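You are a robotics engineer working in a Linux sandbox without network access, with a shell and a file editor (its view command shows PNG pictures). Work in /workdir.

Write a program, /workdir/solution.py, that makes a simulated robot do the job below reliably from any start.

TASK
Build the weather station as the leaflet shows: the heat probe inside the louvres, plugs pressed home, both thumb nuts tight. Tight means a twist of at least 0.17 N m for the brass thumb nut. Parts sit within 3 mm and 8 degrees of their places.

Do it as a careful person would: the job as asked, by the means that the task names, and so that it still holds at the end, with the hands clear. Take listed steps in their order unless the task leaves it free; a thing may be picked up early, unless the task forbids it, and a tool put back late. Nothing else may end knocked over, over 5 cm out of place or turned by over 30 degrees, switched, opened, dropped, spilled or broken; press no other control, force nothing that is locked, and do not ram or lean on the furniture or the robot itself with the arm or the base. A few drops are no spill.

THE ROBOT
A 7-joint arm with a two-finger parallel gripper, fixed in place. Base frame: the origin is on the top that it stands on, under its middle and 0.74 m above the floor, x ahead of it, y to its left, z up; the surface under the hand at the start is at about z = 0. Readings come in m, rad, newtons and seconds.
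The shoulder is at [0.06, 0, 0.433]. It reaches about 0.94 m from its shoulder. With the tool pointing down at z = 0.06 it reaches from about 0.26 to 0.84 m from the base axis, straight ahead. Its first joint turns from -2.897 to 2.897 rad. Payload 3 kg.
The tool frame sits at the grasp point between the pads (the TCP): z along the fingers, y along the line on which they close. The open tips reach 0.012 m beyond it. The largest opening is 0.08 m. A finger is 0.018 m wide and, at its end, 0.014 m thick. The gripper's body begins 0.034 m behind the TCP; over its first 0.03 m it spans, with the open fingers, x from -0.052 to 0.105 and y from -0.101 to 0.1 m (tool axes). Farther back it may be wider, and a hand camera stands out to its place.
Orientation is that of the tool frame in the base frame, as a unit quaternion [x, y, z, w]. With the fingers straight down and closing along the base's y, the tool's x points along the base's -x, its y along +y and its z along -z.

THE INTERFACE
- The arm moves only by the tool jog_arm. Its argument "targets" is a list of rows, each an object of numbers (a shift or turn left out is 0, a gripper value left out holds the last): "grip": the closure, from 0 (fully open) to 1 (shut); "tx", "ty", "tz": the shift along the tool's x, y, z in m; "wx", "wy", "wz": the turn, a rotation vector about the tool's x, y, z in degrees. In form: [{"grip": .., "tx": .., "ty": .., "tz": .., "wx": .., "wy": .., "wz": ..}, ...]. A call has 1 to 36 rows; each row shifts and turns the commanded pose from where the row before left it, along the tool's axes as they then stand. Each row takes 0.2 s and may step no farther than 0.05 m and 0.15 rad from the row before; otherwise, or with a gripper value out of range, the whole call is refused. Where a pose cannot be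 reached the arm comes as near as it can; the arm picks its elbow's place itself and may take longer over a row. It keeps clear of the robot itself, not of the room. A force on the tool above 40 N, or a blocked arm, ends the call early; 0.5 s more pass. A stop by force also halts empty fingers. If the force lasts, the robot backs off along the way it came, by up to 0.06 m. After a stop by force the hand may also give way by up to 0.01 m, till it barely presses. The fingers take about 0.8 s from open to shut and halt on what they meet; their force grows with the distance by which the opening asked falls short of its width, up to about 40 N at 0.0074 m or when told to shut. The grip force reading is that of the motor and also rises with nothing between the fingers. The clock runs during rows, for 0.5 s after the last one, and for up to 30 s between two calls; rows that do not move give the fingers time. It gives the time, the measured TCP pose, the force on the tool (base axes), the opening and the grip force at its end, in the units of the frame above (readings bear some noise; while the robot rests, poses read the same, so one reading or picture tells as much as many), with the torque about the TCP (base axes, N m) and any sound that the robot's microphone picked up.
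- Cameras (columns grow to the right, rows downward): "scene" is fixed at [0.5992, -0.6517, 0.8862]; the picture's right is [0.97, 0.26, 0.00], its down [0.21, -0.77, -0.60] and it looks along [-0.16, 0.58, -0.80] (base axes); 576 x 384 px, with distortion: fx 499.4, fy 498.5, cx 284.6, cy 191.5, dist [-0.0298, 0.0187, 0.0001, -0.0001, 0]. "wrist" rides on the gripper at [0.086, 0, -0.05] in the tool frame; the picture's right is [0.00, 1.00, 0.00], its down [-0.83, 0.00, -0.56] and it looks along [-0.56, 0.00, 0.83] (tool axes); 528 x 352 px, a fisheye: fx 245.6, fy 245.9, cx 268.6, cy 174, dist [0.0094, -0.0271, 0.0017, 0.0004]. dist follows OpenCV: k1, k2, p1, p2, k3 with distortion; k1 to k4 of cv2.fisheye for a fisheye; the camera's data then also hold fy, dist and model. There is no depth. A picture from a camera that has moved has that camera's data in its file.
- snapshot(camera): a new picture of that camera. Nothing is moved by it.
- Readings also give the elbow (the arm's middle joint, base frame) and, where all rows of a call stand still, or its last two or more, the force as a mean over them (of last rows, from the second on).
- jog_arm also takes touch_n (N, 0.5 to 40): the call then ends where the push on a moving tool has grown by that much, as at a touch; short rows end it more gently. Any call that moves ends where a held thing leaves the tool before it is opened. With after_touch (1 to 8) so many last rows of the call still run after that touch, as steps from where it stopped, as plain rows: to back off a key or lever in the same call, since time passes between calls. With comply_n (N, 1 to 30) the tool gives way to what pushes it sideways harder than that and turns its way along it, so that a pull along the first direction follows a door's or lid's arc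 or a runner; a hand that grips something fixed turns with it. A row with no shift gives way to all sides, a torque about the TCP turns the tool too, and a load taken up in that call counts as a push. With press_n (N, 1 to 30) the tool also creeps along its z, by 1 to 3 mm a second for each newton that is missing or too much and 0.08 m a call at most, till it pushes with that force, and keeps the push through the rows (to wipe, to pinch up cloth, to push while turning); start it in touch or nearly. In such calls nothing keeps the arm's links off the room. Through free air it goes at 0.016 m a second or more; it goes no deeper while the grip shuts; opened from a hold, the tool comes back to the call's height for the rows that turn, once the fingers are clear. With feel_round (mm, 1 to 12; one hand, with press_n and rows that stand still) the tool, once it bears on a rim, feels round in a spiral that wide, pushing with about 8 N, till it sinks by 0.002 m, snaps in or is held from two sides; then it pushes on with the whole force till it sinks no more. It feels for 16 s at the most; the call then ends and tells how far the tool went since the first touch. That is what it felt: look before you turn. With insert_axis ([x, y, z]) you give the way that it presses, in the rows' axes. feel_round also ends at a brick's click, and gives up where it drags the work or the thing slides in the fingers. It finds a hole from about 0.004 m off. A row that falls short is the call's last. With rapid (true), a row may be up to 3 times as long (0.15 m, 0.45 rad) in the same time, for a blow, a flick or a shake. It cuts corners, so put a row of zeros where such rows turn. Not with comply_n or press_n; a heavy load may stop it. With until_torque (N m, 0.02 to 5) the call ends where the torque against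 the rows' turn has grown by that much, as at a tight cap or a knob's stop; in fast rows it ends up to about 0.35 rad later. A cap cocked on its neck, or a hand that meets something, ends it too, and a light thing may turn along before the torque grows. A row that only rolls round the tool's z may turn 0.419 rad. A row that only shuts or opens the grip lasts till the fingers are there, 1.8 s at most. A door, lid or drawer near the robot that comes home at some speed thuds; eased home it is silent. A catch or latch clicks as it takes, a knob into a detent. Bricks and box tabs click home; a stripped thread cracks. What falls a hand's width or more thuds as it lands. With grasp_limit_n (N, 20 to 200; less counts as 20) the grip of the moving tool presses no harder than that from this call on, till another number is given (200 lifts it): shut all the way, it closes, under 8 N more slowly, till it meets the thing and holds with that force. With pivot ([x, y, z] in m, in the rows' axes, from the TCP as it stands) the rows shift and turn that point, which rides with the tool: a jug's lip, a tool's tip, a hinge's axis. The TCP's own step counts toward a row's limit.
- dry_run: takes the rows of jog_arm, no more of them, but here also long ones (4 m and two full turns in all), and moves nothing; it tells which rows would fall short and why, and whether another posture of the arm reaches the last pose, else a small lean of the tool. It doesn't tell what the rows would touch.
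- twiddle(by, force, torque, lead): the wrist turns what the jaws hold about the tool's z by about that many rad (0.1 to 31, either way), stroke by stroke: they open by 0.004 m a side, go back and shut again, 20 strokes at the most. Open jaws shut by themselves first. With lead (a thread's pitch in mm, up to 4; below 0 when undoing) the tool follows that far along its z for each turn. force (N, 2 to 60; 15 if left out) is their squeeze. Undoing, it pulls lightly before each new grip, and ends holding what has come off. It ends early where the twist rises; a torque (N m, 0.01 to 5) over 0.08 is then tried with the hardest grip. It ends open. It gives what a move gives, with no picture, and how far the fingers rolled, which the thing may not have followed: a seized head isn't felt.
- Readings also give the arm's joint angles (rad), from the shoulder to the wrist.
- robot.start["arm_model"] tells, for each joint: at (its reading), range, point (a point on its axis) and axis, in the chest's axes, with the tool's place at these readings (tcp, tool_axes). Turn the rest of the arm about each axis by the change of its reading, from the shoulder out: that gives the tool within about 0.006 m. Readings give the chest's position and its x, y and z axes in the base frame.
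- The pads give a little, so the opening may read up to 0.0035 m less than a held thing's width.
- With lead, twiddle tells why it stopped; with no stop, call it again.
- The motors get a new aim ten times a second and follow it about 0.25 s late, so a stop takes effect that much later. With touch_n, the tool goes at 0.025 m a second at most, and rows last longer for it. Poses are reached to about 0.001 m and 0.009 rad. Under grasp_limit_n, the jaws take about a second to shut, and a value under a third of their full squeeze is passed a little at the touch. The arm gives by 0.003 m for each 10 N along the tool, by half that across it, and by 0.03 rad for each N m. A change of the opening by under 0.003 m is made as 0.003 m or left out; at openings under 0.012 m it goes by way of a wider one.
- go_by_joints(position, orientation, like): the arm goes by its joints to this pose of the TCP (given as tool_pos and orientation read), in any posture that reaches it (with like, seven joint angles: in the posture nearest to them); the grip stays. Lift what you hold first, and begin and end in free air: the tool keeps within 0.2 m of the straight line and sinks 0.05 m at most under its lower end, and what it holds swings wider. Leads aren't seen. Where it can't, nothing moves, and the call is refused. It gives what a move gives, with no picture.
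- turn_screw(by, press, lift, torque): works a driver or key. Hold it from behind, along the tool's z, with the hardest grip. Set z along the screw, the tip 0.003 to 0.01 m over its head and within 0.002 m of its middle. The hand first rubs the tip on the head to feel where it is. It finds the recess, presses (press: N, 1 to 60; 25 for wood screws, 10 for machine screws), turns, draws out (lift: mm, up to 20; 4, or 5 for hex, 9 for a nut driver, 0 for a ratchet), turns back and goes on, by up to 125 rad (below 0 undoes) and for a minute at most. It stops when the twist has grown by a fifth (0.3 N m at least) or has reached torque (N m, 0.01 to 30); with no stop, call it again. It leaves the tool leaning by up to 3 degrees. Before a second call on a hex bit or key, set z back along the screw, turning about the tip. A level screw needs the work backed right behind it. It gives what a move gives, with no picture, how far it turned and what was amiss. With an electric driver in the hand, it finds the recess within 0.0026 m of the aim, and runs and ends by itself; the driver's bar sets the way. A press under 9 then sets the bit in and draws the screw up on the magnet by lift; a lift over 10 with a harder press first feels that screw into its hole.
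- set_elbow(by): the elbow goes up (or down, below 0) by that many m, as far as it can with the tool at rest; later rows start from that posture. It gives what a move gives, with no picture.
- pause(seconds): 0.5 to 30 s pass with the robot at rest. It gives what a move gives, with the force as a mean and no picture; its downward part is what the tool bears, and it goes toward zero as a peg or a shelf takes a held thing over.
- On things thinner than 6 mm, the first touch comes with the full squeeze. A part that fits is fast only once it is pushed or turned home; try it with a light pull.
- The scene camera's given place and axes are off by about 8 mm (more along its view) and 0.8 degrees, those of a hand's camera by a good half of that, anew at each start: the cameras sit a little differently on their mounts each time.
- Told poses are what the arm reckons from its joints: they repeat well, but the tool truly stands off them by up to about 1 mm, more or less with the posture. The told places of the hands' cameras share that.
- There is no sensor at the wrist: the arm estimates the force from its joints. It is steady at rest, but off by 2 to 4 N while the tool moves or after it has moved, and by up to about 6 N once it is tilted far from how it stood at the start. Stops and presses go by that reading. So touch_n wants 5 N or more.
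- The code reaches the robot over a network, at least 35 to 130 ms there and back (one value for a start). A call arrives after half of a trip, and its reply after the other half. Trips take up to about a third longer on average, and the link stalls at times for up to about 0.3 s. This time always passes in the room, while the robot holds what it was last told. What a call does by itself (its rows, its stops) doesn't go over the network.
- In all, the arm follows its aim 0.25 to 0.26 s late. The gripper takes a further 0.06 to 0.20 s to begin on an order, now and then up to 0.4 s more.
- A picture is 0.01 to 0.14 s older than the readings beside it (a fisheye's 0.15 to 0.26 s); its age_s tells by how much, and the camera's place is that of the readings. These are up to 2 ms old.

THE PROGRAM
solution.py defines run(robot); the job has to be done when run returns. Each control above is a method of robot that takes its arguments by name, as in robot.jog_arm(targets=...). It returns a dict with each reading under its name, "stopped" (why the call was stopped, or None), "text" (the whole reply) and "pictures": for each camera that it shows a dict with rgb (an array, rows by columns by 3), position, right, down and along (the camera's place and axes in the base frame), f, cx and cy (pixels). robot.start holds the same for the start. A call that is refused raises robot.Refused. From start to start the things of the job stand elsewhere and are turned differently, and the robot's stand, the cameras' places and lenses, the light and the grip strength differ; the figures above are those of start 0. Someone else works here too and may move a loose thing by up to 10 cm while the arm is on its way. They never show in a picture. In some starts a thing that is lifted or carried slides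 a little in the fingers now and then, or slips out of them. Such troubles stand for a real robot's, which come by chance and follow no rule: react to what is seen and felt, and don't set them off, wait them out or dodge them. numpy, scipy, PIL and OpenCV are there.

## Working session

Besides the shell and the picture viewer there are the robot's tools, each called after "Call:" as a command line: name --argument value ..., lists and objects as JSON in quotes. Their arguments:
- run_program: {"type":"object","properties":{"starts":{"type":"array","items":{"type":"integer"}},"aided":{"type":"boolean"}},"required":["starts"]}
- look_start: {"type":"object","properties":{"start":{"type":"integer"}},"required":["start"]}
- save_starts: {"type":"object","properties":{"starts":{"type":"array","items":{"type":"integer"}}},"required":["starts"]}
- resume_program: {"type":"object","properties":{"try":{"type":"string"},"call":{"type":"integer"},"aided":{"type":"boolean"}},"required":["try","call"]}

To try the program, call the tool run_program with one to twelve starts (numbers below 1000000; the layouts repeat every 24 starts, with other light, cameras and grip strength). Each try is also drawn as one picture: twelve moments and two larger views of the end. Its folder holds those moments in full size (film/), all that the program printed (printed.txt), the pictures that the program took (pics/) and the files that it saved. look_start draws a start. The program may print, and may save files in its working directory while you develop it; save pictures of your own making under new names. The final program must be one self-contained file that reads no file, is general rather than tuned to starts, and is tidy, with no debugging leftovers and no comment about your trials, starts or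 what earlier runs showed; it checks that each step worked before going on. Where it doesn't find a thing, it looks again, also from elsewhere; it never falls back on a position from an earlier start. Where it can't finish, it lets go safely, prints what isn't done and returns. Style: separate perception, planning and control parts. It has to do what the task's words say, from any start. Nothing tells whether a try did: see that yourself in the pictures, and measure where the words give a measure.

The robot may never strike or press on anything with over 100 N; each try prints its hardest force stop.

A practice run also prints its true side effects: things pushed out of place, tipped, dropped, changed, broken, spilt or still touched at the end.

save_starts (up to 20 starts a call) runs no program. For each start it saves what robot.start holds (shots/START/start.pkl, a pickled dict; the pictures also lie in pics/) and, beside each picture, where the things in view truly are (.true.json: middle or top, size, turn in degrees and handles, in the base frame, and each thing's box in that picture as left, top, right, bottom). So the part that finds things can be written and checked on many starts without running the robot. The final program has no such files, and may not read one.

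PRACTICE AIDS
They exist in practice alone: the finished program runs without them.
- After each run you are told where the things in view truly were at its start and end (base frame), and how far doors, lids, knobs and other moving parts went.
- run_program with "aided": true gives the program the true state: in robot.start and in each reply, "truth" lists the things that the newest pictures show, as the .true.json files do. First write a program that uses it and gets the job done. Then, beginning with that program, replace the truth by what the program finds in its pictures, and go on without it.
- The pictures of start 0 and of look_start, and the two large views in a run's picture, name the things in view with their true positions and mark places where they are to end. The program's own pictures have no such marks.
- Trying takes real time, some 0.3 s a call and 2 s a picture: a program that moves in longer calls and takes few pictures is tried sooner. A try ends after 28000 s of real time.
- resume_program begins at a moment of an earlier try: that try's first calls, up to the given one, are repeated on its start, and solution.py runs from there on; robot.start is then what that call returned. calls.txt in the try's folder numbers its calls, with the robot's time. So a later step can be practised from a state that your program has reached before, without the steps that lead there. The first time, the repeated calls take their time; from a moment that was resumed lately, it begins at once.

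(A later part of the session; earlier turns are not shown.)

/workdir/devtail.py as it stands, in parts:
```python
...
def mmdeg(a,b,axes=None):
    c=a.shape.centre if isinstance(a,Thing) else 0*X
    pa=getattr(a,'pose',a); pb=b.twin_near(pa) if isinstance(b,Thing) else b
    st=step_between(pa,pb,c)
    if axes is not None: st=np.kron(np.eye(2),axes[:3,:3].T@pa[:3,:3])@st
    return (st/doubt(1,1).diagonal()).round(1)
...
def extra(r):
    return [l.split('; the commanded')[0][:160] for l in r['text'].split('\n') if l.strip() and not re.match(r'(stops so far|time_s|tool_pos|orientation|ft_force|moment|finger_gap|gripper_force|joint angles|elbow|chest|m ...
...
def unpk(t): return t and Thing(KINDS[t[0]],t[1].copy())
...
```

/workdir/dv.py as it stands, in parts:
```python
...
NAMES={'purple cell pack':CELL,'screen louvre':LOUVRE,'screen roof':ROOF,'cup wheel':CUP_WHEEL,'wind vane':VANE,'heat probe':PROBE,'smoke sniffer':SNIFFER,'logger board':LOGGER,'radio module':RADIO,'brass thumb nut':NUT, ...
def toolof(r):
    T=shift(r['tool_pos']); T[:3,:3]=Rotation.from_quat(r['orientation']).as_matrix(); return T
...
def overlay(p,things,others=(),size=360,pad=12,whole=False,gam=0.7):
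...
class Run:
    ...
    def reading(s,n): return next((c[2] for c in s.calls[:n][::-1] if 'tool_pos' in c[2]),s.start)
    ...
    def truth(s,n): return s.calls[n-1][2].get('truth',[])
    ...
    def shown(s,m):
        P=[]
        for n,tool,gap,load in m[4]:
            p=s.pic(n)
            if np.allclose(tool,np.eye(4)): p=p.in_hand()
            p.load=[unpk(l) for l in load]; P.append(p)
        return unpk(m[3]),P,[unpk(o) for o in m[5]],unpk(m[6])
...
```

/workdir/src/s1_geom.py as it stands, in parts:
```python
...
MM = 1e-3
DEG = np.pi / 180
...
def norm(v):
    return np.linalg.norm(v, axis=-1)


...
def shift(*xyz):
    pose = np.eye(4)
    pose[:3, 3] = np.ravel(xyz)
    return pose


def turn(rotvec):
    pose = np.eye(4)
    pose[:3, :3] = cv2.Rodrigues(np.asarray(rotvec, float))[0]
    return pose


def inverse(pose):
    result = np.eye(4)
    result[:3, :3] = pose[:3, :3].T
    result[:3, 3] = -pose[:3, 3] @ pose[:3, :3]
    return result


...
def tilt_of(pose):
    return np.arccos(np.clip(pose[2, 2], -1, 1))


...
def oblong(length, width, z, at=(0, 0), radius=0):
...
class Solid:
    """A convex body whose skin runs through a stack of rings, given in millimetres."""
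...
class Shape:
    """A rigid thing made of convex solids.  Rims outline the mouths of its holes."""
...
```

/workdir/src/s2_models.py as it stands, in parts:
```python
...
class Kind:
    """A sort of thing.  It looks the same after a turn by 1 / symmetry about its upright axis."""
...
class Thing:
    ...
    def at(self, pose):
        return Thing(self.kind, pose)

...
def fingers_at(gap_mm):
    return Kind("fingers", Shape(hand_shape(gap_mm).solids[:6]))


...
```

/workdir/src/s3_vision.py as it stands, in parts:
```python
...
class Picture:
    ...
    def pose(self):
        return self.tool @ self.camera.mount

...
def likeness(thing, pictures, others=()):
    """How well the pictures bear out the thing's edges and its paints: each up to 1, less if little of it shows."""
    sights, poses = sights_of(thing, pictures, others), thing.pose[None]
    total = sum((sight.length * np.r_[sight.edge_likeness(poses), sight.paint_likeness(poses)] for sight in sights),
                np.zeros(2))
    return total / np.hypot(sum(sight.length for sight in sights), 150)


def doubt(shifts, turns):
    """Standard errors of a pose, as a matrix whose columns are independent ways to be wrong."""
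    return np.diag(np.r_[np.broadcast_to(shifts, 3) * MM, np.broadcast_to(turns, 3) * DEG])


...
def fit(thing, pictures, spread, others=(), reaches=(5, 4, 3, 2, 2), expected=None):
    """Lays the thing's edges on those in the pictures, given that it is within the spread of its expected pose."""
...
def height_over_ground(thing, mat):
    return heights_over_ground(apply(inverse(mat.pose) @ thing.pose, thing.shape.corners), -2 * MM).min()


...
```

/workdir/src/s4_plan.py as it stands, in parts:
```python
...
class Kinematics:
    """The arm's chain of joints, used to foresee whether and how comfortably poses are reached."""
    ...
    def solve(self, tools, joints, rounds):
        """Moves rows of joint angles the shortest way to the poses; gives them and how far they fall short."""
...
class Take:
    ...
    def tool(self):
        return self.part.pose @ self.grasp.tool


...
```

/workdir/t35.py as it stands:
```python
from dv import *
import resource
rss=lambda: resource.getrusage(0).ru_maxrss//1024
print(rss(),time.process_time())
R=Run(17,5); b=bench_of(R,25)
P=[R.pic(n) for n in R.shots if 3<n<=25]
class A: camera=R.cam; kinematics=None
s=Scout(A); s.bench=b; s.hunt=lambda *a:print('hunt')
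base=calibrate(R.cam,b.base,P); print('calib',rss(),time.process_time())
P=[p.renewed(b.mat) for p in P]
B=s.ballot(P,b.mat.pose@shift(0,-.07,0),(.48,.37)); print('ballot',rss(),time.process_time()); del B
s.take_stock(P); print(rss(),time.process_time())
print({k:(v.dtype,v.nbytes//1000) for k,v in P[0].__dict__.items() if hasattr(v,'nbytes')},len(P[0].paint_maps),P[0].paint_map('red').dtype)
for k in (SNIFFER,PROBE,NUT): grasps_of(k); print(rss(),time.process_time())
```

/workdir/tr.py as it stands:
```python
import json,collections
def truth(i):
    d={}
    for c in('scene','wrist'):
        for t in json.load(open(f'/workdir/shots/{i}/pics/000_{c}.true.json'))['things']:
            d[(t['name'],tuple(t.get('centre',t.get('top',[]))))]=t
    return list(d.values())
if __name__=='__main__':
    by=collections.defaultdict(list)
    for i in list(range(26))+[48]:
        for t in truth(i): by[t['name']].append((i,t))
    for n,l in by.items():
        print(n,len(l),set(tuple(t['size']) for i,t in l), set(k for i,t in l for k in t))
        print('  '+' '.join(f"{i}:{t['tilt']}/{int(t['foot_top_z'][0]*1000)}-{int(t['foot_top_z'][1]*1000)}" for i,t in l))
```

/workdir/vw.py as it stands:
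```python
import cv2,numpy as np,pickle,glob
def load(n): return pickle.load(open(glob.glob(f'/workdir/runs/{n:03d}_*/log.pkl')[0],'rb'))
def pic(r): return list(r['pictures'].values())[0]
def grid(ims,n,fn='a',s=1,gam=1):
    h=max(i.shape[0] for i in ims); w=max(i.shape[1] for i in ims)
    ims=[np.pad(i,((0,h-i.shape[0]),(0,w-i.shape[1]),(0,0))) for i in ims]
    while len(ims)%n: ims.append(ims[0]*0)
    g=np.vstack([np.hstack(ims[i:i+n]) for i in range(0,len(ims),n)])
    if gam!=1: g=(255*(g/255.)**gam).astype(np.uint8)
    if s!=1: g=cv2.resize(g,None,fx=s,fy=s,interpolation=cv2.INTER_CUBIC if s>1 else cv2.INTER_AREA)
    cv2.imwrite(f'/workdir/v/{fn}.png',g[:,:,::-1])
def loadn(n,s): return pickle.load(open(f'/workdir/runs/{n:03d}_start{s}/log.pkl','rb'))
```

```bash
cd /workdir && python t35.py | head -4; cat > t36.py <<'EOF'
from dv import *
from collections import defaultdict
D=defaultdict(list)
for st in (0,3,4,5,22):
    R=Run(17,st); last=None
    for m in R.shows:
        if m[2]=='AB': last=m
        if m[2]=='held' and last:
            t=unpk(m[3]); n=m[1]; tool=toolof(R.reading(n)); P=t.at(tool@t.pose); seen=unpk(last[3])
            j=max(k for k in range(n) if R.calls[k][0]=='jog_arm' and any(r.get('grip')==1 for r in R.calls[k][1]['targets']))
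            prior=t.at(tool@inverse(toolof(R.reading(j)))@seen.pose)
            u=[u for u in R.truth(n) if NAMES.get(u['name']) is t.kind]; u0=[u for u in R.truth(last[1]) if NAMES.get(u['name']) is t.kind]; last=None
            if not u or not u0: continue
            u=min(u,key=lambda u:norm(P.centre-u['centre'])); u0=min(u0,key=lambda u:norm(seen.centre-u['centre']))
            f=lambda v:' '.join('%4.1f'%x for x in (tool[:3,:3].T@v/MM)[[0,2]])
            D[t.kind.name].append(f"{st:2d} tilt before {u0['tilt']} true {u['tilt']} prior {tilt_of(prior.pose)/DEG:.0f} fit {tilt_of(P.pose)/DEG:.0f} | xz err seen {f(seen.centre-u0['centre'])} prior {f(prior.centre-u['centre'])} fit {f(P.centre-u['centre'])}")
for k,v in D.items():
    print(k); print('\n'.join(v[:7]))
EOF
python t36.py
```

```text
95 0.484194789
calib 366 6.536954329
ballot 509 12.043032991
print [0.32 0.15 0.15 0.28]
smoke sniffer
 0 tilt before 0 true 3 prior 0 fit 2 | xz err seen -1.2 -0.1 prior -0.6  0.8 fit -1.0  0.4
 3 tilt before 0 true 0 prior 0 fit 0 | xz err seen  0.4  0.4 prior  0.6  0.9 fit  0.3  0.4
 4 tilt before 0 true 0 prior 1 fit 0 | xz err seen -0.9  0.6 prior -1.0  1.2 fit -0.4  1.5
 5 tilt before 0 true 1 prior 1 fit 1 | xz err seen  0.6  1.2 prior  0.6  1.9 fit -0.3  1.2
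22 tilt before 0 true 0 prior 0 fit 2 | xz err seen -0.2  0.6 prior  0.4  1.5 fit  0.0  1.3
heat probe
 0 tilt before 0 true 0 prior 0 fit 1 | xz err seen -1.0 -0.7 prior  0.1 -0.6 fit -0.1 -0.7
 3 tilt before 0 true 1 prior 0 fit 1 | xz err seen -0.6 -0.1 prior -0.3 -0.0 fit -0.4  0.4
 4 tilt before 0 true 0 prior 0 fit 1 | xz err seen -1.0  0.7 prior -0.1  0.5 fit -0.1  0.5
 5 tilt before 0 true 1 prior 0 fit 1 | xz err seen -0.8  0.1 prior -1.3 -1.5 fit  0.2 -0.5
22 tilt before 0 true 1 prior 0 fit 1 | xz err seen  0.0  1.2 prior  0.1  0.5 fit -0.2  0.4
logger board
 0 tilt before 33 true 33 prior 33 fit 33 | xz err seen -0.6 -1.0 prior -0.3 -0.9 fit  0.2 -0.6
 0 tilt before 0 true 0 prior 0 fit 1 | xz err seen -0.3 -0.5 prior -0.7 -0.2 fit -1.0 -0.2
 0 tilt before 33 true 34 prior 33 fit 34 | xz err seen -0.6 -0.8 prior -0.5  0.1 fit -0.2 -0.7
 3 tilt before 33 true 33 prior 33 fit 32 | xz err seen -1.1 -0.2 prior -1.2 -0.1 fit -1.0  0.2
 3 tilt before 33 true 33 prior 33 fit 34 | xz err seen  0.1  1.3 prior  0.0  0.8 fit  0.1  0.1
 4 tilt before 0 true 1 prior 1 fit 0 | xz err seen -0.3  0.6 prior -0.1  0.8 fit -0.2  0.5
 5 tilt before 0 true 0 prior 0 fit 1 | xz err seen  0.1  0.6 prior -0.2  0.5 fit -0.5  0.5
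cell pack
 0 tilt before 0 true 0 prior 0 fit 2 | xz err seen -0.0  0.1 prior -0.3 -0.4 fit -0.5 -0.4
 3 tilt before 0 true 0 prior 1 fit 3 | xz err seen -0.2 -0.0 prior -0.8  0.6 fit -1.3  1.0
 3 tilt before 0 true 0 prior 0 fit 2 | xz err seen -0.3  0.0 prior -0.6  0.3 fit -0.9  1.0
 3 tilt before 0 true 0 prior 0 fit 3 | xz err seen  0.0  0.4 prior -0.1  0.9 fit -2.1  2.1
 3 tilt before 0 true 0 prior 0 fit 5 | xz err seen -0.0  0.3 prior -0.4  0.2 fit -3.6  1.5
 4 tilt before 0 true 0 prior 0 fit 2 | xz err seen -1.1  1.0 prior -1.1  1.4 fit -0.7  1.5
 4 tilt before 0 true 0 prior 1 fit 3 | xz err seen -0.8  0.0 prior -0.9 -0.0 fit -1.1  0.0
radio module
 0 tilt before 0 true 4 prior 0 fit 1 | xz err seen -0.8 -0.9 prior -0.6 -0.2 fit -0.7  0.1
 3 tilt before 0 true 3 prior 0 fit 1 | xz err seen  0.4  0.2 prior -0.7  1.3 fit -1.2  1.1
 4 tilt before 38 true 28 prior 38 fit 29 | xz err seen -0.5  0.7 prior  2.6  0.0 fit -2.9  2.0
 4 tilt before 38 true 24 prior 38 fit 71 | xz err seen  0.7  1.3 prior  1.7  1.4 fit -0.5 -1.1
 4 tilt before 38 true 38 prior 38 fit 36 | xz err seen -0.4  1.7 prior -1.0  1.2 fit -1.5  1.1
 5 tilt before 0 true 3 prior 1 fit 1 | xz err seen -0.3  0.3 prior -0.8  0.9 fit -1.5  0.8
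22 tilt before 0 true 5 prior 1 fit 1 | xz err seen  1.2  0.6 prior  0.3  1.9 fit -1.1  1.2
cup wheel
 0 tilt before 0 true 0 prior 0 fit 0 | xz err seen -13.6 -1.2 prior -14.1 -1.9 fit -14.3 -1.6
 4 tilt before 0 true 0 prior 0 fit 1 | xz err seen -10.7  1.7 prior -10.5  1.1 fit -10.5  1.0
wind vane
 0 tilt before 0 true 0 prior 0 fit 0 | xz err seen -1.3 -0.5 prior -0.8 -0.3 fit -0.7 -0.4
 4 tilt before 0 true 0 prior 1 fit 1 | xz err seen  0.6  1.5 prior  0.6  1.1 fit  0.0  1.4
cross arm
 0 tilt before 0 true 0 prior 1 fit 1 | xz err seen  0.1 -0.7 prior  0.4 -0.6 fit -0.3 -0.7
 4 tilt before 0 true 0 prior 0 fit 2 | xz err seen  0.1  2.1 prior  0.3  1.8 fit  0.5  2.0
 5 tilt before 0 true 1 prior 1 fit 1 | xz err seen -1.2  0.6 prior -0.5  0.3 fit -0.5  0.5
solar panel
 0 tilt before 72 true 72 prior 72 fit 72 | xz err seen -1.3 -0.4 prior -0.7 -0.3 fit -1.4 -0.1
stub aerial
 0 tilt before 93 true 93 prior 93 fit 93 | xz err seen -0.8 -1.5 prior -0.8 -0.6 fit -0.9 -1.0
 0 tilt before 93 true 93 prior 94 fit 93 | xz err seen -1.1 -0.8 prior -1.1 -0.6 fit -0.8 -0.7
 0 tilt before 93 true 93 prior 93 fit 91 | xz err seen -1.1 -1.4 prior -0.8 -2.2 fit -0.3 -1.7
screen louvre
 4 tilt before 0 true 1 prior 0 fit 1 | xz err seen -0.7  1.4 prior -0.2  1.4 fit  0.2  0.8
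 4 tilt before 5 true 5 prior 5 fit 5 | xz err seen -0.7  0.8 prior -1.2  0.5 fit -0.4  0.4
 4 tilt before 0 true 1 prior 0 fit 1 | xz err seen -0.2  1.2 prior -0.4  1.1 fit -0.0  0.6
 4 tilt before 0 true 1 prior 0 fit 1 | xz err seen -0.7  0.9 prior -0.5  1.1 fit  0.5  0.6
 4 tilt before 0 true 1 prior 0 fit 1 | xz err seen -0.1  1.4 prior -0.8  1.0 fit -0.5  0.9
screen roof
 4 tilt before 0 true 0 prior 0 fit 0 | xz err seen  0.0  1.4 prior -0.7  1.0 fit -0.4  1.4
 5 tilt before 0 true 0 prior 0 fit 0 | xz err seen -0.6  0.9 prior -0.7  0.4 fit -0.7  0.1
thumb nut
 5 tilt before 0 true 0 prior 0 fit 1 | xz err seen -0.7  0.0 prior -0.1  0.1 fit -0.4 -0.0
```

```bash
cd /workdir && cat > t32.py <<'EOF'
from dv import *
ims=[]
for name in ('cell pack','radio module'):
  for st in (0,3,5,22):
    R=Run(17,st)
    m=[x for x in R.shows if x[2]=='AB' and x[3][0]==name and len(x[4])==3][0]
    t,P,o,a=R.shown(m); print(tilt_of(t.pose)/DEG,height_over_ground(t,R.mat)/MM)
    ims.append(overlay(P[-1],[t],size=340,pad=8,gam=.55))
for st in (0,3,5,22):
    R=Run(17,st)
    m=[x for x in R.shows if x[2]=='held' and x[3][0]==name][0]; n=m[1]
    ab=[x for x in R.shows if x[2]=='AB' and x[1]<n][-1]
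    j=max(k for k in range(n) if R.calls[k][0]=='jog_arm' and any(r.get('grip')==1 for r in R.calls[k][1]['targets']))
    t,P,o,a=R.shown(m); t=t.at(inverse(toolof(R.reading(j)))@ab[3][1])
    ims.append(overlay(P[-1],[t],size=340,pad=8,gam=.55))
grid(ims,4)
EOF
python t32.py; sed -n '/^class Shape/,/^def /p' src/s*.py | head -110
```

```text
0.10552177861829706 -0.7996784824615493
0.36265180879736236 0.14162021529305796
class Shape:
    """A rigid thing made of convex solids.  Rims outline the mouths of its holes."""

    def __init__(self, solids, rims=(), spacing=1.5 * MM):
        self.solids, self.spacing = solids, spacing
        self.rims = [rim * MM for rim in rims]
        self.corners = np.vstack([solid.corners for solid in solids])
        self.centre = (self.corners.min(0) + self.corners.max(0)) / 2
        self.radius = norm(self.corners - self.centre).max()

    @cached_property
    def edges(self):
        """All edges as (start, end, normal, normal), and the paint that each one bounds."""
        edges = [solid.edges() for solid in self.solids]
        paints = [solid.paint for solid in self.solids] + ["hole"] * len(self.rims)
        for rim in self.rims:
            facing = 0 * rim + unit(np.cross(rim, np.roll(rim, -1, 0)).sum(0))
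            edges.append(np.stack([rim, np.roll(rim, -1, 0), facing, facing], 1))
        return np.vstack(edges), np.repeat(paints, [len(group) for group in edges])

    @cached_property
    def marks(self):
        """Points along the edges, with what is needed to tell whether a camera sees them."""
        edges, paints = self.edges
        span = edges[:, 1] - edges[:, 0]
        counts = np.maximum(1, np.round(norm(span) / self.spacing)).astype(int)
        edge = np.repeat(np.arange(len(edges)), counts)
        share = np.concatenate([(np.arange(count) + 0.5) / count for count in counts])
        sharp = (np.sum(edges[:, 2] * edges[:, 3], 1) < np.cos(50 * DEG)) | (paints == "hole")
        return dict(point=edges[edge, 0] + share[:, None] * span[edge], span=(span / counts[:, None])[edge],
                    normals=edges[edge, 2:], sharp=sharp[edge], paint=paints[edge], edge=edge, share=share)

    @cached_property
    def skin(self):
        """Points of the outer surface with their normals and paints."""
        patches = [solid.skin(1.6 * self.spacing) for solid in self.solids]
        points, normals = (np.vstack(column) for column in zip(*patches))
        paints = np.repeat([solid.paint for solid in self.solids], [len(p) for p, _ in patches])
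        keep = self.distance(points + 0.1 * MM * normals) > 0
        for rim in self.rims:
            keep &= ~np.all((points > rim.min(0) - 0.3 * MM) & (points < rim.max(0) + 0.3 * MM), 1)
        return dict(point=points[keep], normal=normals[keep], paint=paints[keep])

    @cached_property
    def cloud(self):
        """Points that stand for the shape when clearances are worked out."""
        points = np.vstack([self.corners, self.marks["point"][self.marks["sharp"]], self.skin["point"]])
        _, first = np.unique(np.round(points / (1.6 * self.spacing)), axis=0, return_index=True)
        return points[first]

    def distance(self, points):
        return np.min([solid.distance(points) for solid in self.solids], 0)

    def hides(self, eye, points, slack=0.7 * MM):
        """Which points the shape hides from the eye; all in the shape's own frame."""
        lengths = norm(points - eye)
        rays = (points - eye) / lengths[:, None]
        hidden = np.zeros(len(points), bool)

        def passing(body):
            offset = body.centre - eye
            along = rays @ offset
            return (offset @ offset - along ** 2 < body.radius ** 2) & (along - body.radius < lengths)

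        if passing(self).any():
            for solid in self.solids:
                near = np.flatnonzero(passing(solid) & ~hidden)
                if len(near):
                    hidden[near] = solid.cuts(eye, rays[near], lengths[near] - slack)
        return hidden

    def marks_seen(self, eye):
        """Points on outlines and on creases that face the eye, their stretches of edge and the ways outward."""
        marks = self.marks
        facing = np.einsum("nij,nj->ni", marks["normals"], unit(eye - marks["point"]))
        outline = (facing[:, 0] > 0) != (facing[:, 1] > 0)
        chosen = np.flatnonzero(outline | (marks["sharp"] & (facing.min(1) > 0.1)))
        outward = unit(marks["normals"][chosen].sum(1))
        shown = ~self.hides(eye, marks["point"][chosen] + 0.05 * MM * outward)
        chosen = chosen[shown]
        return marks["point"][chosen], marks["span"][chosen], outward[shown] * outline[chosen, None]

    def patches_seen(self, eye, count, least=0.2):
        """Up to so many points of the skin in view, their paints and how squarely they face the eye."""
        skin = self.skin
        facing = np.sum(skin["normal"] * unit(eye - skin["point"]), 1)
        chosen = np.flatnonzero(facing > least)
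        chosen = chosen[::len(chosen) // count + 1]
        chosen = chosen[~self.hides(eye, skin["point"][chosen] + 0.3 * MM * skin["normal"][chosen])]
        return skin["point"][chosen], skin["paint"][chosen], facing[chosen]


ALONG_X = turn(Y * np.pi / 2)
MAT_TOP = 6 * MM
MAT_SIZE = np.array([680, 320]) * MM
WALL_Y = 315 * MM
ROD_X, ROD_TIP = 36, 123


@dataclass(frozen=True)
class Pinch:
    """A way to hold a part: the middle of the pads, the width, and the headings and the slope of the closing line."""
    point: tuple
    width: float
    headings: tuple = tuple(range(0, 180, 15))
    cost: float = 0.0
    slope: float = 0.0


@dataclass(eq=False)Traceback (most recent call last):
  File "/workdir/t32.py", line 6, in <module>
    m=[x for x in R.shows if x[2]=='AB' and x[3][0]==name and len(x[4])==3][0]
      ~~~~~~~~~~~~~~~~~~~~~~~~~~~~~~~~~~~~~~~~~~~~~~~~~~~~~~~~~~~~~~~~~~~~~^^^
IndexError: list index out of range
```

View /workdir/v/a.png

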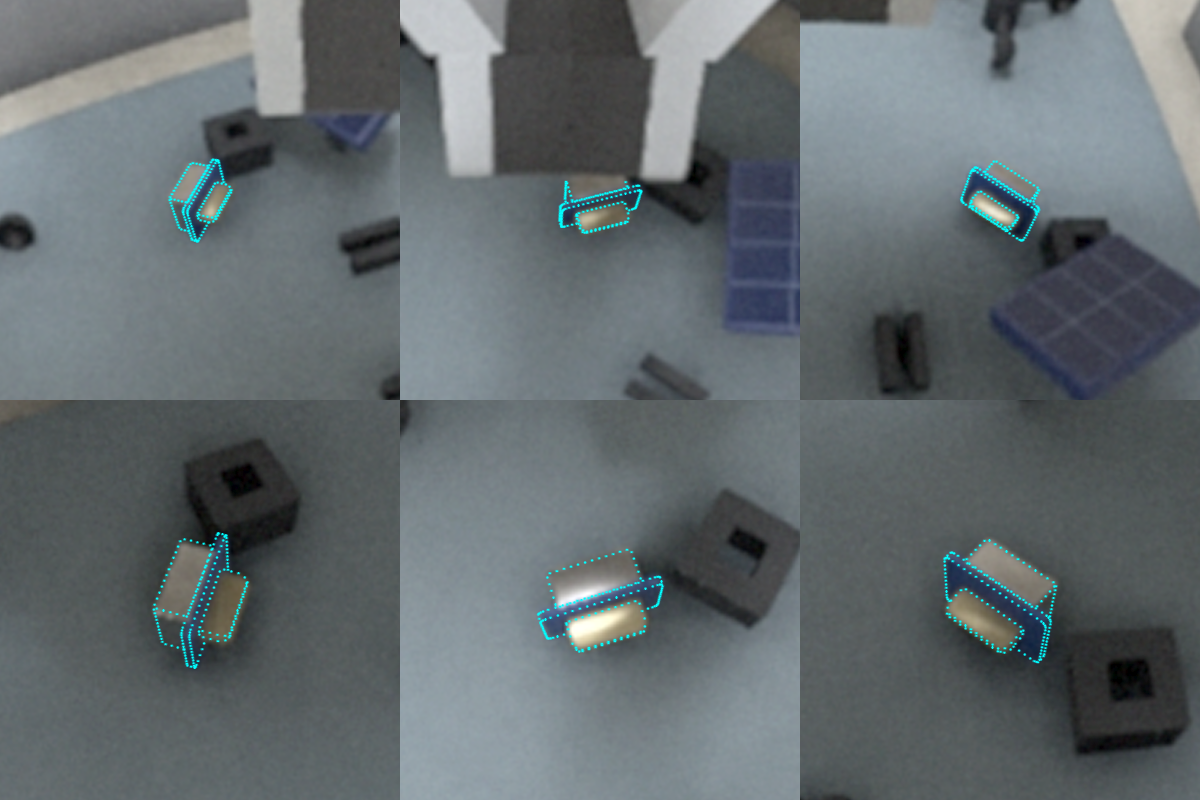

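```bash
cd /workdir && cat > t32.py <<'EOF'
from dv import *
ims=[]
def one(st,name):
    R=Run(17,st)
    m=[x for x in R.shows if x[2]=='held' and x[3][0]==name][0]; n=m[1]
    ab=[x for x in R.shows if x[2]=='AB' and x[1]<n][-1]
    j=max(k for k in range(n) if R.calls[k][0]=='jog_arm' and any(r.get('grip')==1 for r in R.calls[k][1]['targets']))
    t,P,o,a=R.shown(ab); i1=overlay(P[-1],[t],size=340,pad=8,gam=.55)
    t,P,o,a=R.shown(m); t=t.at(inverse(toolof(R.reading(j)))@ab[3][1])
    return i1,overlay(P[-1],[t],size=340,pad=8,gam=.55)
A=[one(st,'radio module') for st in (0,3,5,22)]
grid([one(st,'cell pack')[1] for st in (0,3,5,22)]+[a[0] for a in A]+[a[1] for a in A],4)
EOF
python t32.py
```

```text
(no output)
```

View /workdir/v/a.png

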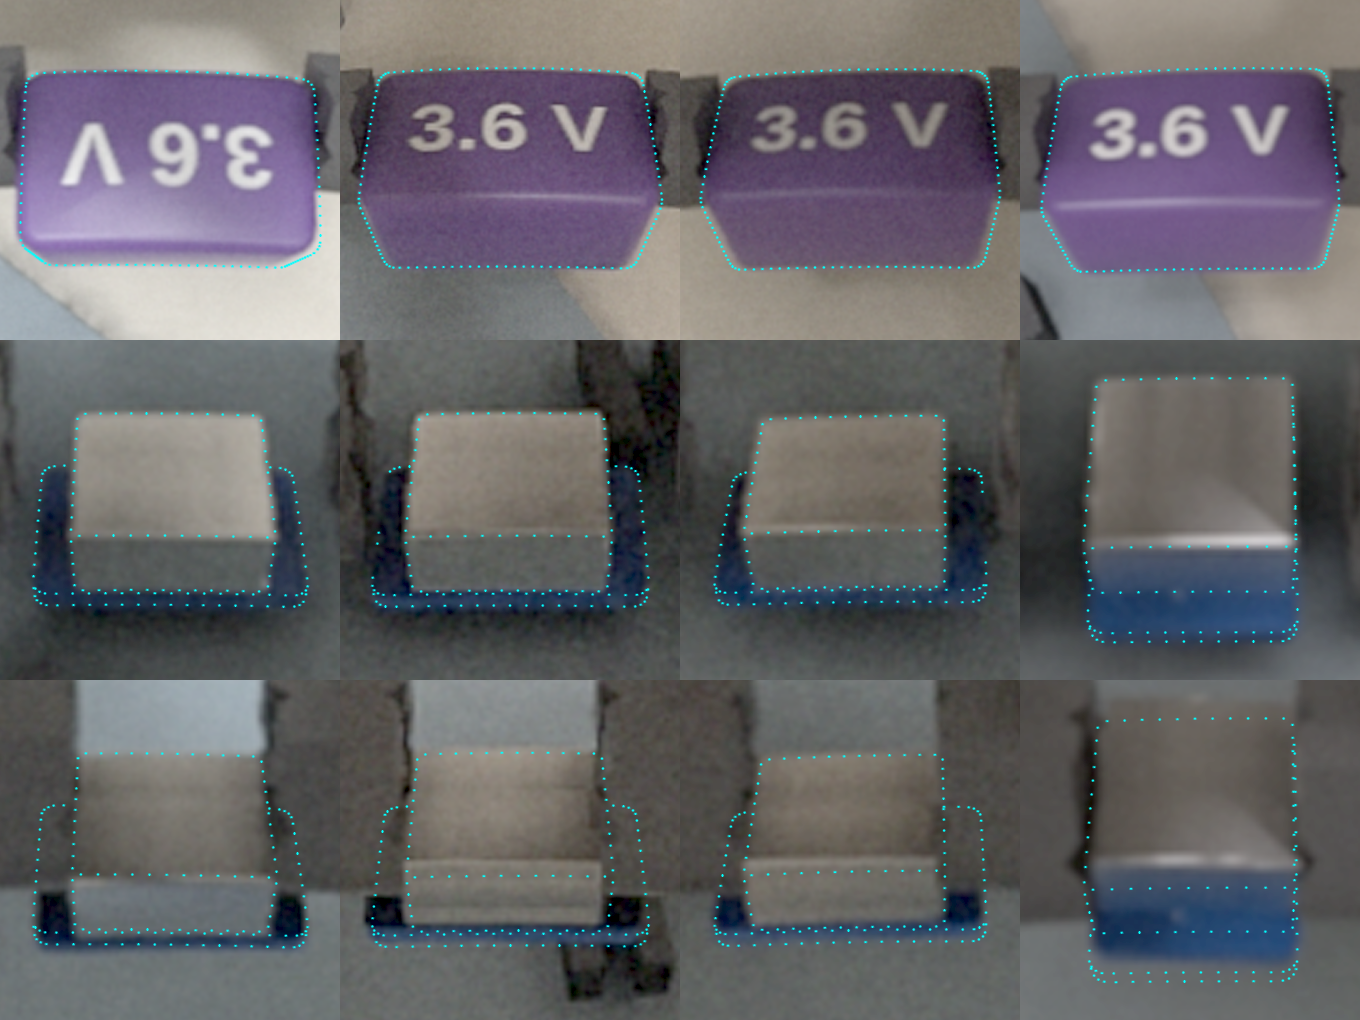

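```bash
cd /workdir && cat > t37.py <<'EOF'
from dv import *
def cases(name):
  for st in (0,3,4,5,22):
    R=Run(17,st); last=None
    for m in R.shows:
        if m[2]=='AB': last=m
        if m[2]=='held' and last:
            ab,last=last,None
            if m[3][0]!=name: continue
            n=m[1]; j=max(k for k in range(n) if R.calls[k][0]=='jog_arm' and any(r.get('grip')==1 for r in R.calls[k][1]['targets']))
            t,P,o,a=R.shown(m); t=t.at(inverse(toolof(R.reading(j)))@ab[3][1])
            u=[u for u in R.truth(n) if NAMES.get(u['name']) is t.kind]
            yield st,t,P,[Thing(fingers_at(round(P[0].gap/MM+1)),np.eye(4))],u and u[0]['tilt'],toolof(R.reading(n))
def cs(r,a=28,b=44,h=22):
    levels = [(r * (1 - np.cos(angle)), r * (1 - np.sin(angle))) for angle in np.linspace(0.15, np.pi / 2, 4)]
    levels += [(h - z, inset) for z, inset in levels[::-1]]
    return Kind('cell pack',Shape([Solid("purple", [oblong(a - 2 * inset, b - 2 * inset, z, radius=r - inset) for z, inset in levels])]),2)
C=list(cases('cell pack'))
for par in ((2.2,),(2.6,),(3,),(3.5,),(4,)):
    k=cs(*par); E=[]
    for st,t,P,f,_,_ in C:
        t=Thing(k,t.pose); tp=np.kron(np.eye(2),t.pose[:3,:3].T)
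        s=fit(t,P,tp@doubt((0.5,1,0.3),(1,1.5,1.5)),f,(6,4,3,2,2)); E.append(np.r_[mmdeg(t,s,np.eye(4)),likeness(t,P,f)[0],likeness(s,P,f)[0]])
    print(par,np.mean(E,0).round(2),np.std(E,0).round(1))
for st,t,P,f,tilt,tool in cases('radio module'):
    tp=np.kron(np.eye(2),t.pose[:3,:3].T)
    for sp in (doubt((1.5,1,.3),(1,8,1.5)),doubt((1.5,1,1.5),(1,8,1.5))):
        s=fit(t,P,tp@sp,f,(6,4,3,2,2,2)); print(st,'true',tilt,'fit %.0f'%(tilt_of(tool@s.pose)/DEG),mmdeg(t,s,np.eye(4)),'%.2f'%likeness(s,P,f)[0],end='   ')
    print()
EOF
python t37.py
```

```text
(2.2,) [-0.31  0.03  0.18  0.06  0.41  0.05  0.57  0.64] [0.3 0.3 0.2 0.2 1.9 0.4 0.1 0.1]
(2.6,) [-0.34  0.09  0.13  0.05  0.02  0.05  0.6   0.68] [0.3 0.3 0.2 0.2 2.1 0.4 0.1 0.1]
(3,) [-0.33  0.12  0.09  0.1  -0.5   0.22  0.61  0.69] [0.4 0.3 0.2 0.2 2.1 0.5 0.1 0.1]
(3.5,) [-0.24  0.09 -0.08  0.17 -1.24  0.43  0.6   0.67] [0.4 0.3 0.2 0.2 2.  0.8 0.1 0.1]
(4,) [-0.15  0.06 -0.28  0.18 -1.73  0.51  0.56  0.64] [0.4 0.3 0.2 0.2 1.9 1.  0.1 0.1]
0 true 4 fit 2 [-0.2 -0.1  0.3  0.8 -1.7  0.4] 0.74   0 true 4 fit 2 [-1.2 -0.2  1.   0.6 -2.   0.3] 0.74   
3 true 3 fit 1 [-1.   0.6  0.  -1.   0.3  0.2] 0.65   3 true 3 fit 1 [-1.1  0.6  0.1 -1.   0.4  0.2] 0.65   
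4 true 28 fit 60 [ -4.4   0.1  -0.   -0.4 -22.4   0.3] 0.68   4 true 28 fit 60 [ -4.5   0.1  -0.   -0.4 -22.5   0.3] 0.68   
4 true 24 fit 60 [ -4.7   0.   -0.   -0.1 -22.6   0.8] 0.72   4 true 24 fit 60 [ -4.6   0.   -0.1  -0.1 -22.5   0.8] 0.71   
4 true 38 fit 36 [-0.7 -0.1  0.1 -0.1 -2.3 -0.1] 0.65   4 true 38 fit 36 [-1.3 -0.1  0.5 -0.2 -2.6  0. ] 0.65   
5 true 3 fit 1 [-1.2  0.3  0.2 -0.3 -0.2 -0.5] 0.70   5 true 3 fit 1 [-1.8  0.4  0.5 -0.3 -0.4 -0.5] 0.69   
22 true 5 fit 2 [-2.6 -0.  -0.3 -1.2 -0.9 -0.7] 0.58   22 true 5 fit 2 [-1.1 -0.2 -1.4 -1.3 -1.  -0.5] 0.55   
```

```bash
cd /workdir && cat > t32.py <<'EOF'
from dv import *
ims=[]
R=Run(17,4); last=None
for m in R.shows:
    if m[2]=='AB': last=m
    if m[2]=='held' and last and m[3][0]=='radio module':
        n=m[1]; t,P,o,a=R.shown(last); ims.append(overlay(P[0],[t],size=330,pad=12,gam=.55)); ims.append(overlay(P[-1],[t],size=330,pad=12,gam=.55))
        j=max(k for k in range(n) if R.calls[k][0]=='jog_arm' and any(r.get('grip')==1 for r in R.calls[k][1]['targets']))
        t,P,o,a=R.shown(m); p=t.at(inverse(toolof(R.reading(j)))@last[3][1]); ims+=[overlay(P[-1],[p],size=330,pad=12,gam=.55),overlay(P[-1],[t],size=330,pad=12,gam=.55)]
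        print(n,[[u for u in R.truth(k) if 'radio' in u['name']] for k in (last[1],n)],R.reading(j)['tool_pos'],R.reading(n)['tool_pos'],R.reading(n)['finger_gap']); last=None
grid(ims,4)
EOF
python t32.py
```

```text
235 [[{'name': 'radio module', 'centre': [0.597, -0.24, 0.013], 'size': [0.018, 0.026, 0.016], 'yaw': -134.0, 'tilt': 38, 'foot_top_z': [0.001, 0.025]}], [{'name': 'radio module', 'centre': [0.598, -0.237, 0.049], 'size': [0.018, 0.026, 0.016], 'yaw': -133.0, 'tilt': 28, 'foot_top_z': [0.038, 0.061]}]] [0.591, -0.2447, 0.0241] [0.5907, -0.2449, 0.0598] 0.0171
372 [[{'name': 'radio module', 'centre': [0.399, -0.338, 0.007], 'size': [0.018, 0.026, 0.016], 'yaw': -163.0, 'tilt': 38, 'foot_top_z': [-0.005, 0.019]}], [{'name': 'radio module', 'centre': [0.4, -0.337, 0.043], 'size': [0.018, 0.026, 0.016], 'yaw': -163.0, 'tilt': 24, 'foot_top_z': [0.032, 0.054]}]] [0.3905, -0.3398, 0.018] [0.3907, -0.3395, 0.0536] 0.0169
401 [[{'name': 'radio module', 'centre': [0.409, -0.337, 0.007], 'size': [0.018, 0.026, 0.016], 'yaw': 149.0, 'tilt': 38, 'foot_top_z': [-0.005, 0.019]}], [{'name': 'radio module', 'centre': [0.408, -0.337, 0.042], 'size': [0.018, 0.026, 0.016], 'yaw': 149.0, 'tilt': 38, 'foot_top_z': [0.03, 0.054]}]] [0.4164, -0.3419, 0.018] [0.4164, -0.3418, 0.053] 0.0167
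```

View /workdir/v/a.png

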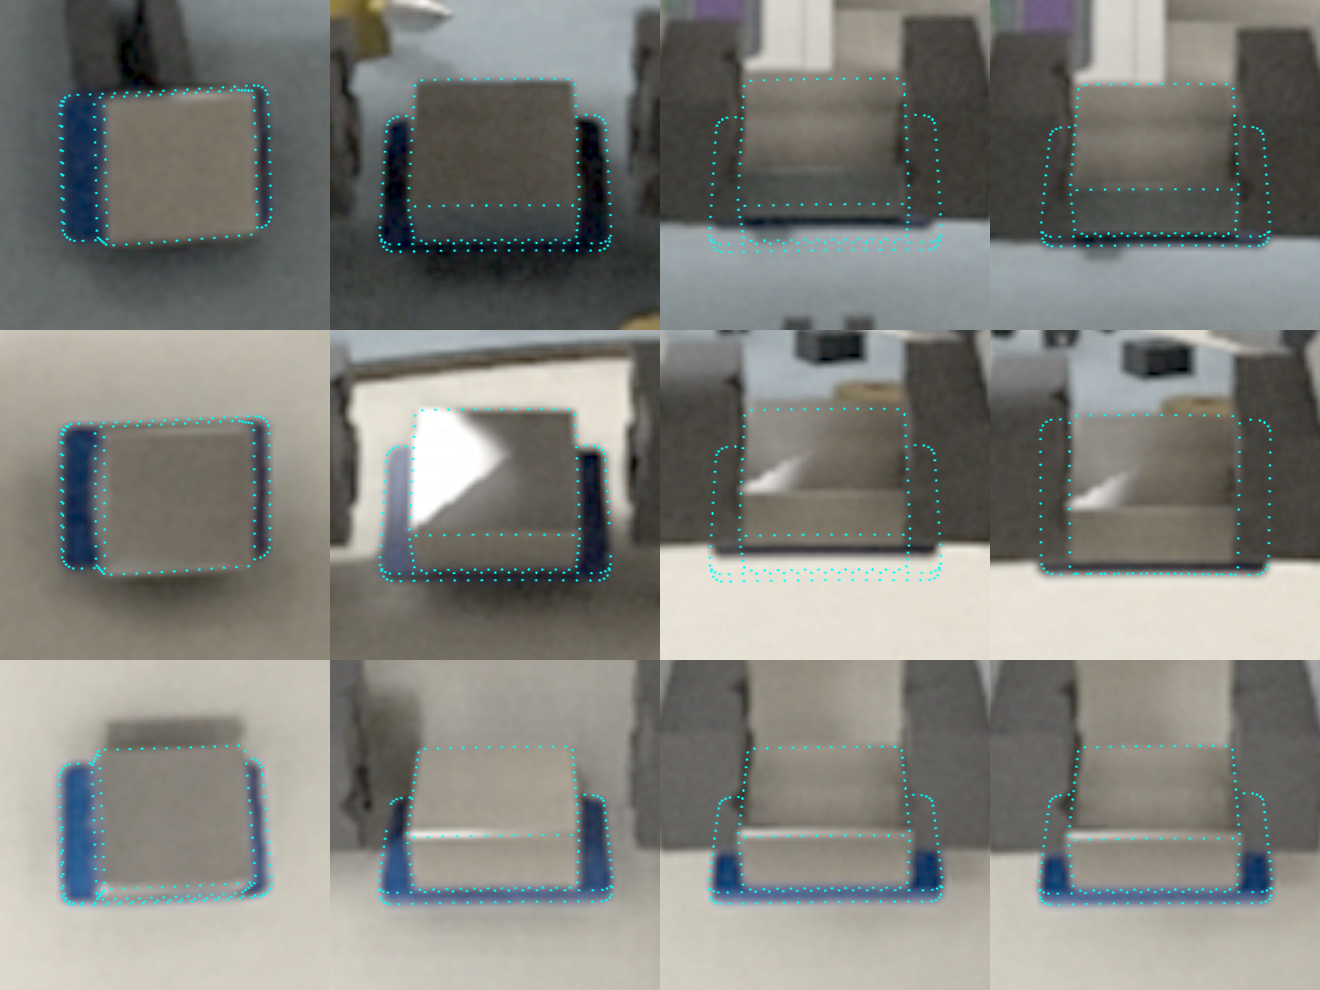

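```bash
cd /workdir && cat > t38.py <<'EOF'
from dv import *
for st in (0,3,4,5,22):
    R=Run(17,st); K=Kinematics(R.start); worst=[]
    for i,c in enumerate(R.calls):
        if c[0]=='jog_arm' and len(c[1]['targets'])>6 and 'tool_pos' in c[2]:
            r0=R.reading(i); T=toolof(r0); q=np.array(r0['joint angles'])[None]
            for row in c[1]['targets']:
                T=T@shift(*[row.get(k,0) for k in ('tx','ty','tz')])@turn(np.array([row.get(k,0) for k in ('wx','wy','wz')])*DEG); q,sh=K.solve(T[None],q,25)
            miss=norm(T[:3,3]-c[2]['tool_pos']); d=np.abs(q[0]-c[2]['joint angles']).max(); worst.append(d)
            if (miss>.012 and not c[2]['stopped']) or d>.5: print(st,i+1,len(c[1]['targets']),'miss %.0f'%(miss*1000),np.round(r0['joint angles'],1),np.round(c[2]['joint angles'],1),q[0].round(1),np.round(c[2]['tool_pos'],2),[e[:110] for e in extra(c[2])])
    print(st,np.percentile(worst,[50,90,99]))
print(K.limits)
EOF
python t38.py | cut -c1-330; grep -n "SURE\b.*=" src/s3_vision.py
```

```text
0 748 27 miss 87 [-0.4  0.8  0.1  2.  -0.6  0.3 -1.6] [-0.4  0.7  0.1  2.1 -0.4  0.4 -1.2] [-0.2  0.5 -0.1  2.3  0.3  0.6  0.3] [ 0.61 -0.18  0.1 ] ['stopped in row 7: the held thing left the tool']
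0 [0.01 0.02 0.06]
3 95 14 miss 20 [ 0.7  0.5  1.   2.5 -0.4  1.2  0.3] [ 0.8  0.4  1.2  2.7 -0.7  1.1  0.2] [ 0.9  0.4  1.2  2.8 -0.8  1.2  0.1] [-0.02  0.24  0.17] ["out of reach, approached as far as the arm can: row 8 (row 8: the arm would meet the robot's body; short by 0."]
3 96 11 miss 20 [ 0.8  0.4  1.2  2.7 -0.7  1.1  0.2] [ 0.8  0.4  1.2  2.7 -0.7  1.2  0.2] [ 0.9  0.4  1.2  2.7 -0.8  1.2  0.1] [-0.02  0.24  0.17] []
3 97 11 miss 20 [ 0.8  0.4  1.2  2.7 -0.7  1.2  0.2] [ 0.8  0.4  1.2  2.7 -0.7  1.2  0.2] [ 0.9  0.4  1.2  2.7 -0.8  1.2  0.1] [-0.02  0.24  0.17] []
3 [0.01 0.02 0.07]
4 326 28 miss 218 [-0.   0.3  0.3  2.6 -0.5  0.4 -0.7] [ 0.7  0.4  1.2  2.8 -0.7  0.9  0.6] [ 1.3  0.4  1.2  3.  -0.3  0.8  0.5] [-0.04  0.24  0.16] ["out of reach, approached as far as the arm can: row 18 (row 18: the arm would meet the robot's body; short by "]
4 331 14 miss 37 [ 0.8  0.6  1.1  2.6 -0.6  1.1  0.5] [ 0.9  0.6  1.1  2.6 -0.8  1.1  0.4] [ 1.2  0.6  1.1  2.6 -1.   1.3  0.2] [-0.08  0.26  0.16] ["out of reach, approached as far as the arm can: row 5 (row 5: the arm would meet the robot's body; short by 0."]
4 736 36 miss 2 [ 0.1  1.   1.3  2.8 -1.2  1.6  0.5] [-1.4  0.3  0.5  2.6 -0.3  0.3  1. ] [-2.3  1.   1.3  2.5 -1.4  0.9  1.7] [ 0.36 -0.3   0.16] []
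4 1336 36 miss 181 [-2.4  0.8  1.2  2.4 -1.3  0.9 -0.2] [ 0.4  0.8  1.5  2.7 -1.   1.3  1. ] [ 0.9  0.9  1.4  2.8 -0.8  1.3  1. ] [-0.05  0.23  0.19] ["out of reach, approached as far as the arm can: row 32 (row 32: the arm would meet the robot's body; short by "]
4 [0.01 0.05 0.23]
5 [0.01 0.02 0.07]
22 1312 14 miss 0 [-0.3 -0.5  2.1  2.6  0.8  1.2 -0.2] [-0.8 -0.4  2.8  2.5  0.1  1.1 -0.1] [-0.1 -0.6  2.2  2.5  0.4  1.2 -0.4] [-0.07  0.26  0.16] []
22 1314 15 miss 38 [-0.8 -0.4  2.8  2.5  0.1  1.1 -0.1] [-0.8 -0.4  2.8  2.5  0.1  1.1 -0.1] [-0.5 -0.2  2.8  2.7 -0.2  1.  -0.2] [-0.07  0.26  0.16] ["out of reach, approached as far as the arm can: row 4 (row 4: the arm would meet the robot's body; short by 0."]
22 [0.02 0.05 0.2 ]
[[-2.86 -1.73 -2.86  0.1  -2.86 -0.58 -3.65]
 [ 2.86  1.73  2.86  3.04  2.86  3.12  2.08]]
17:SURE, BELIEVABLE = 0.66, 0.5
```

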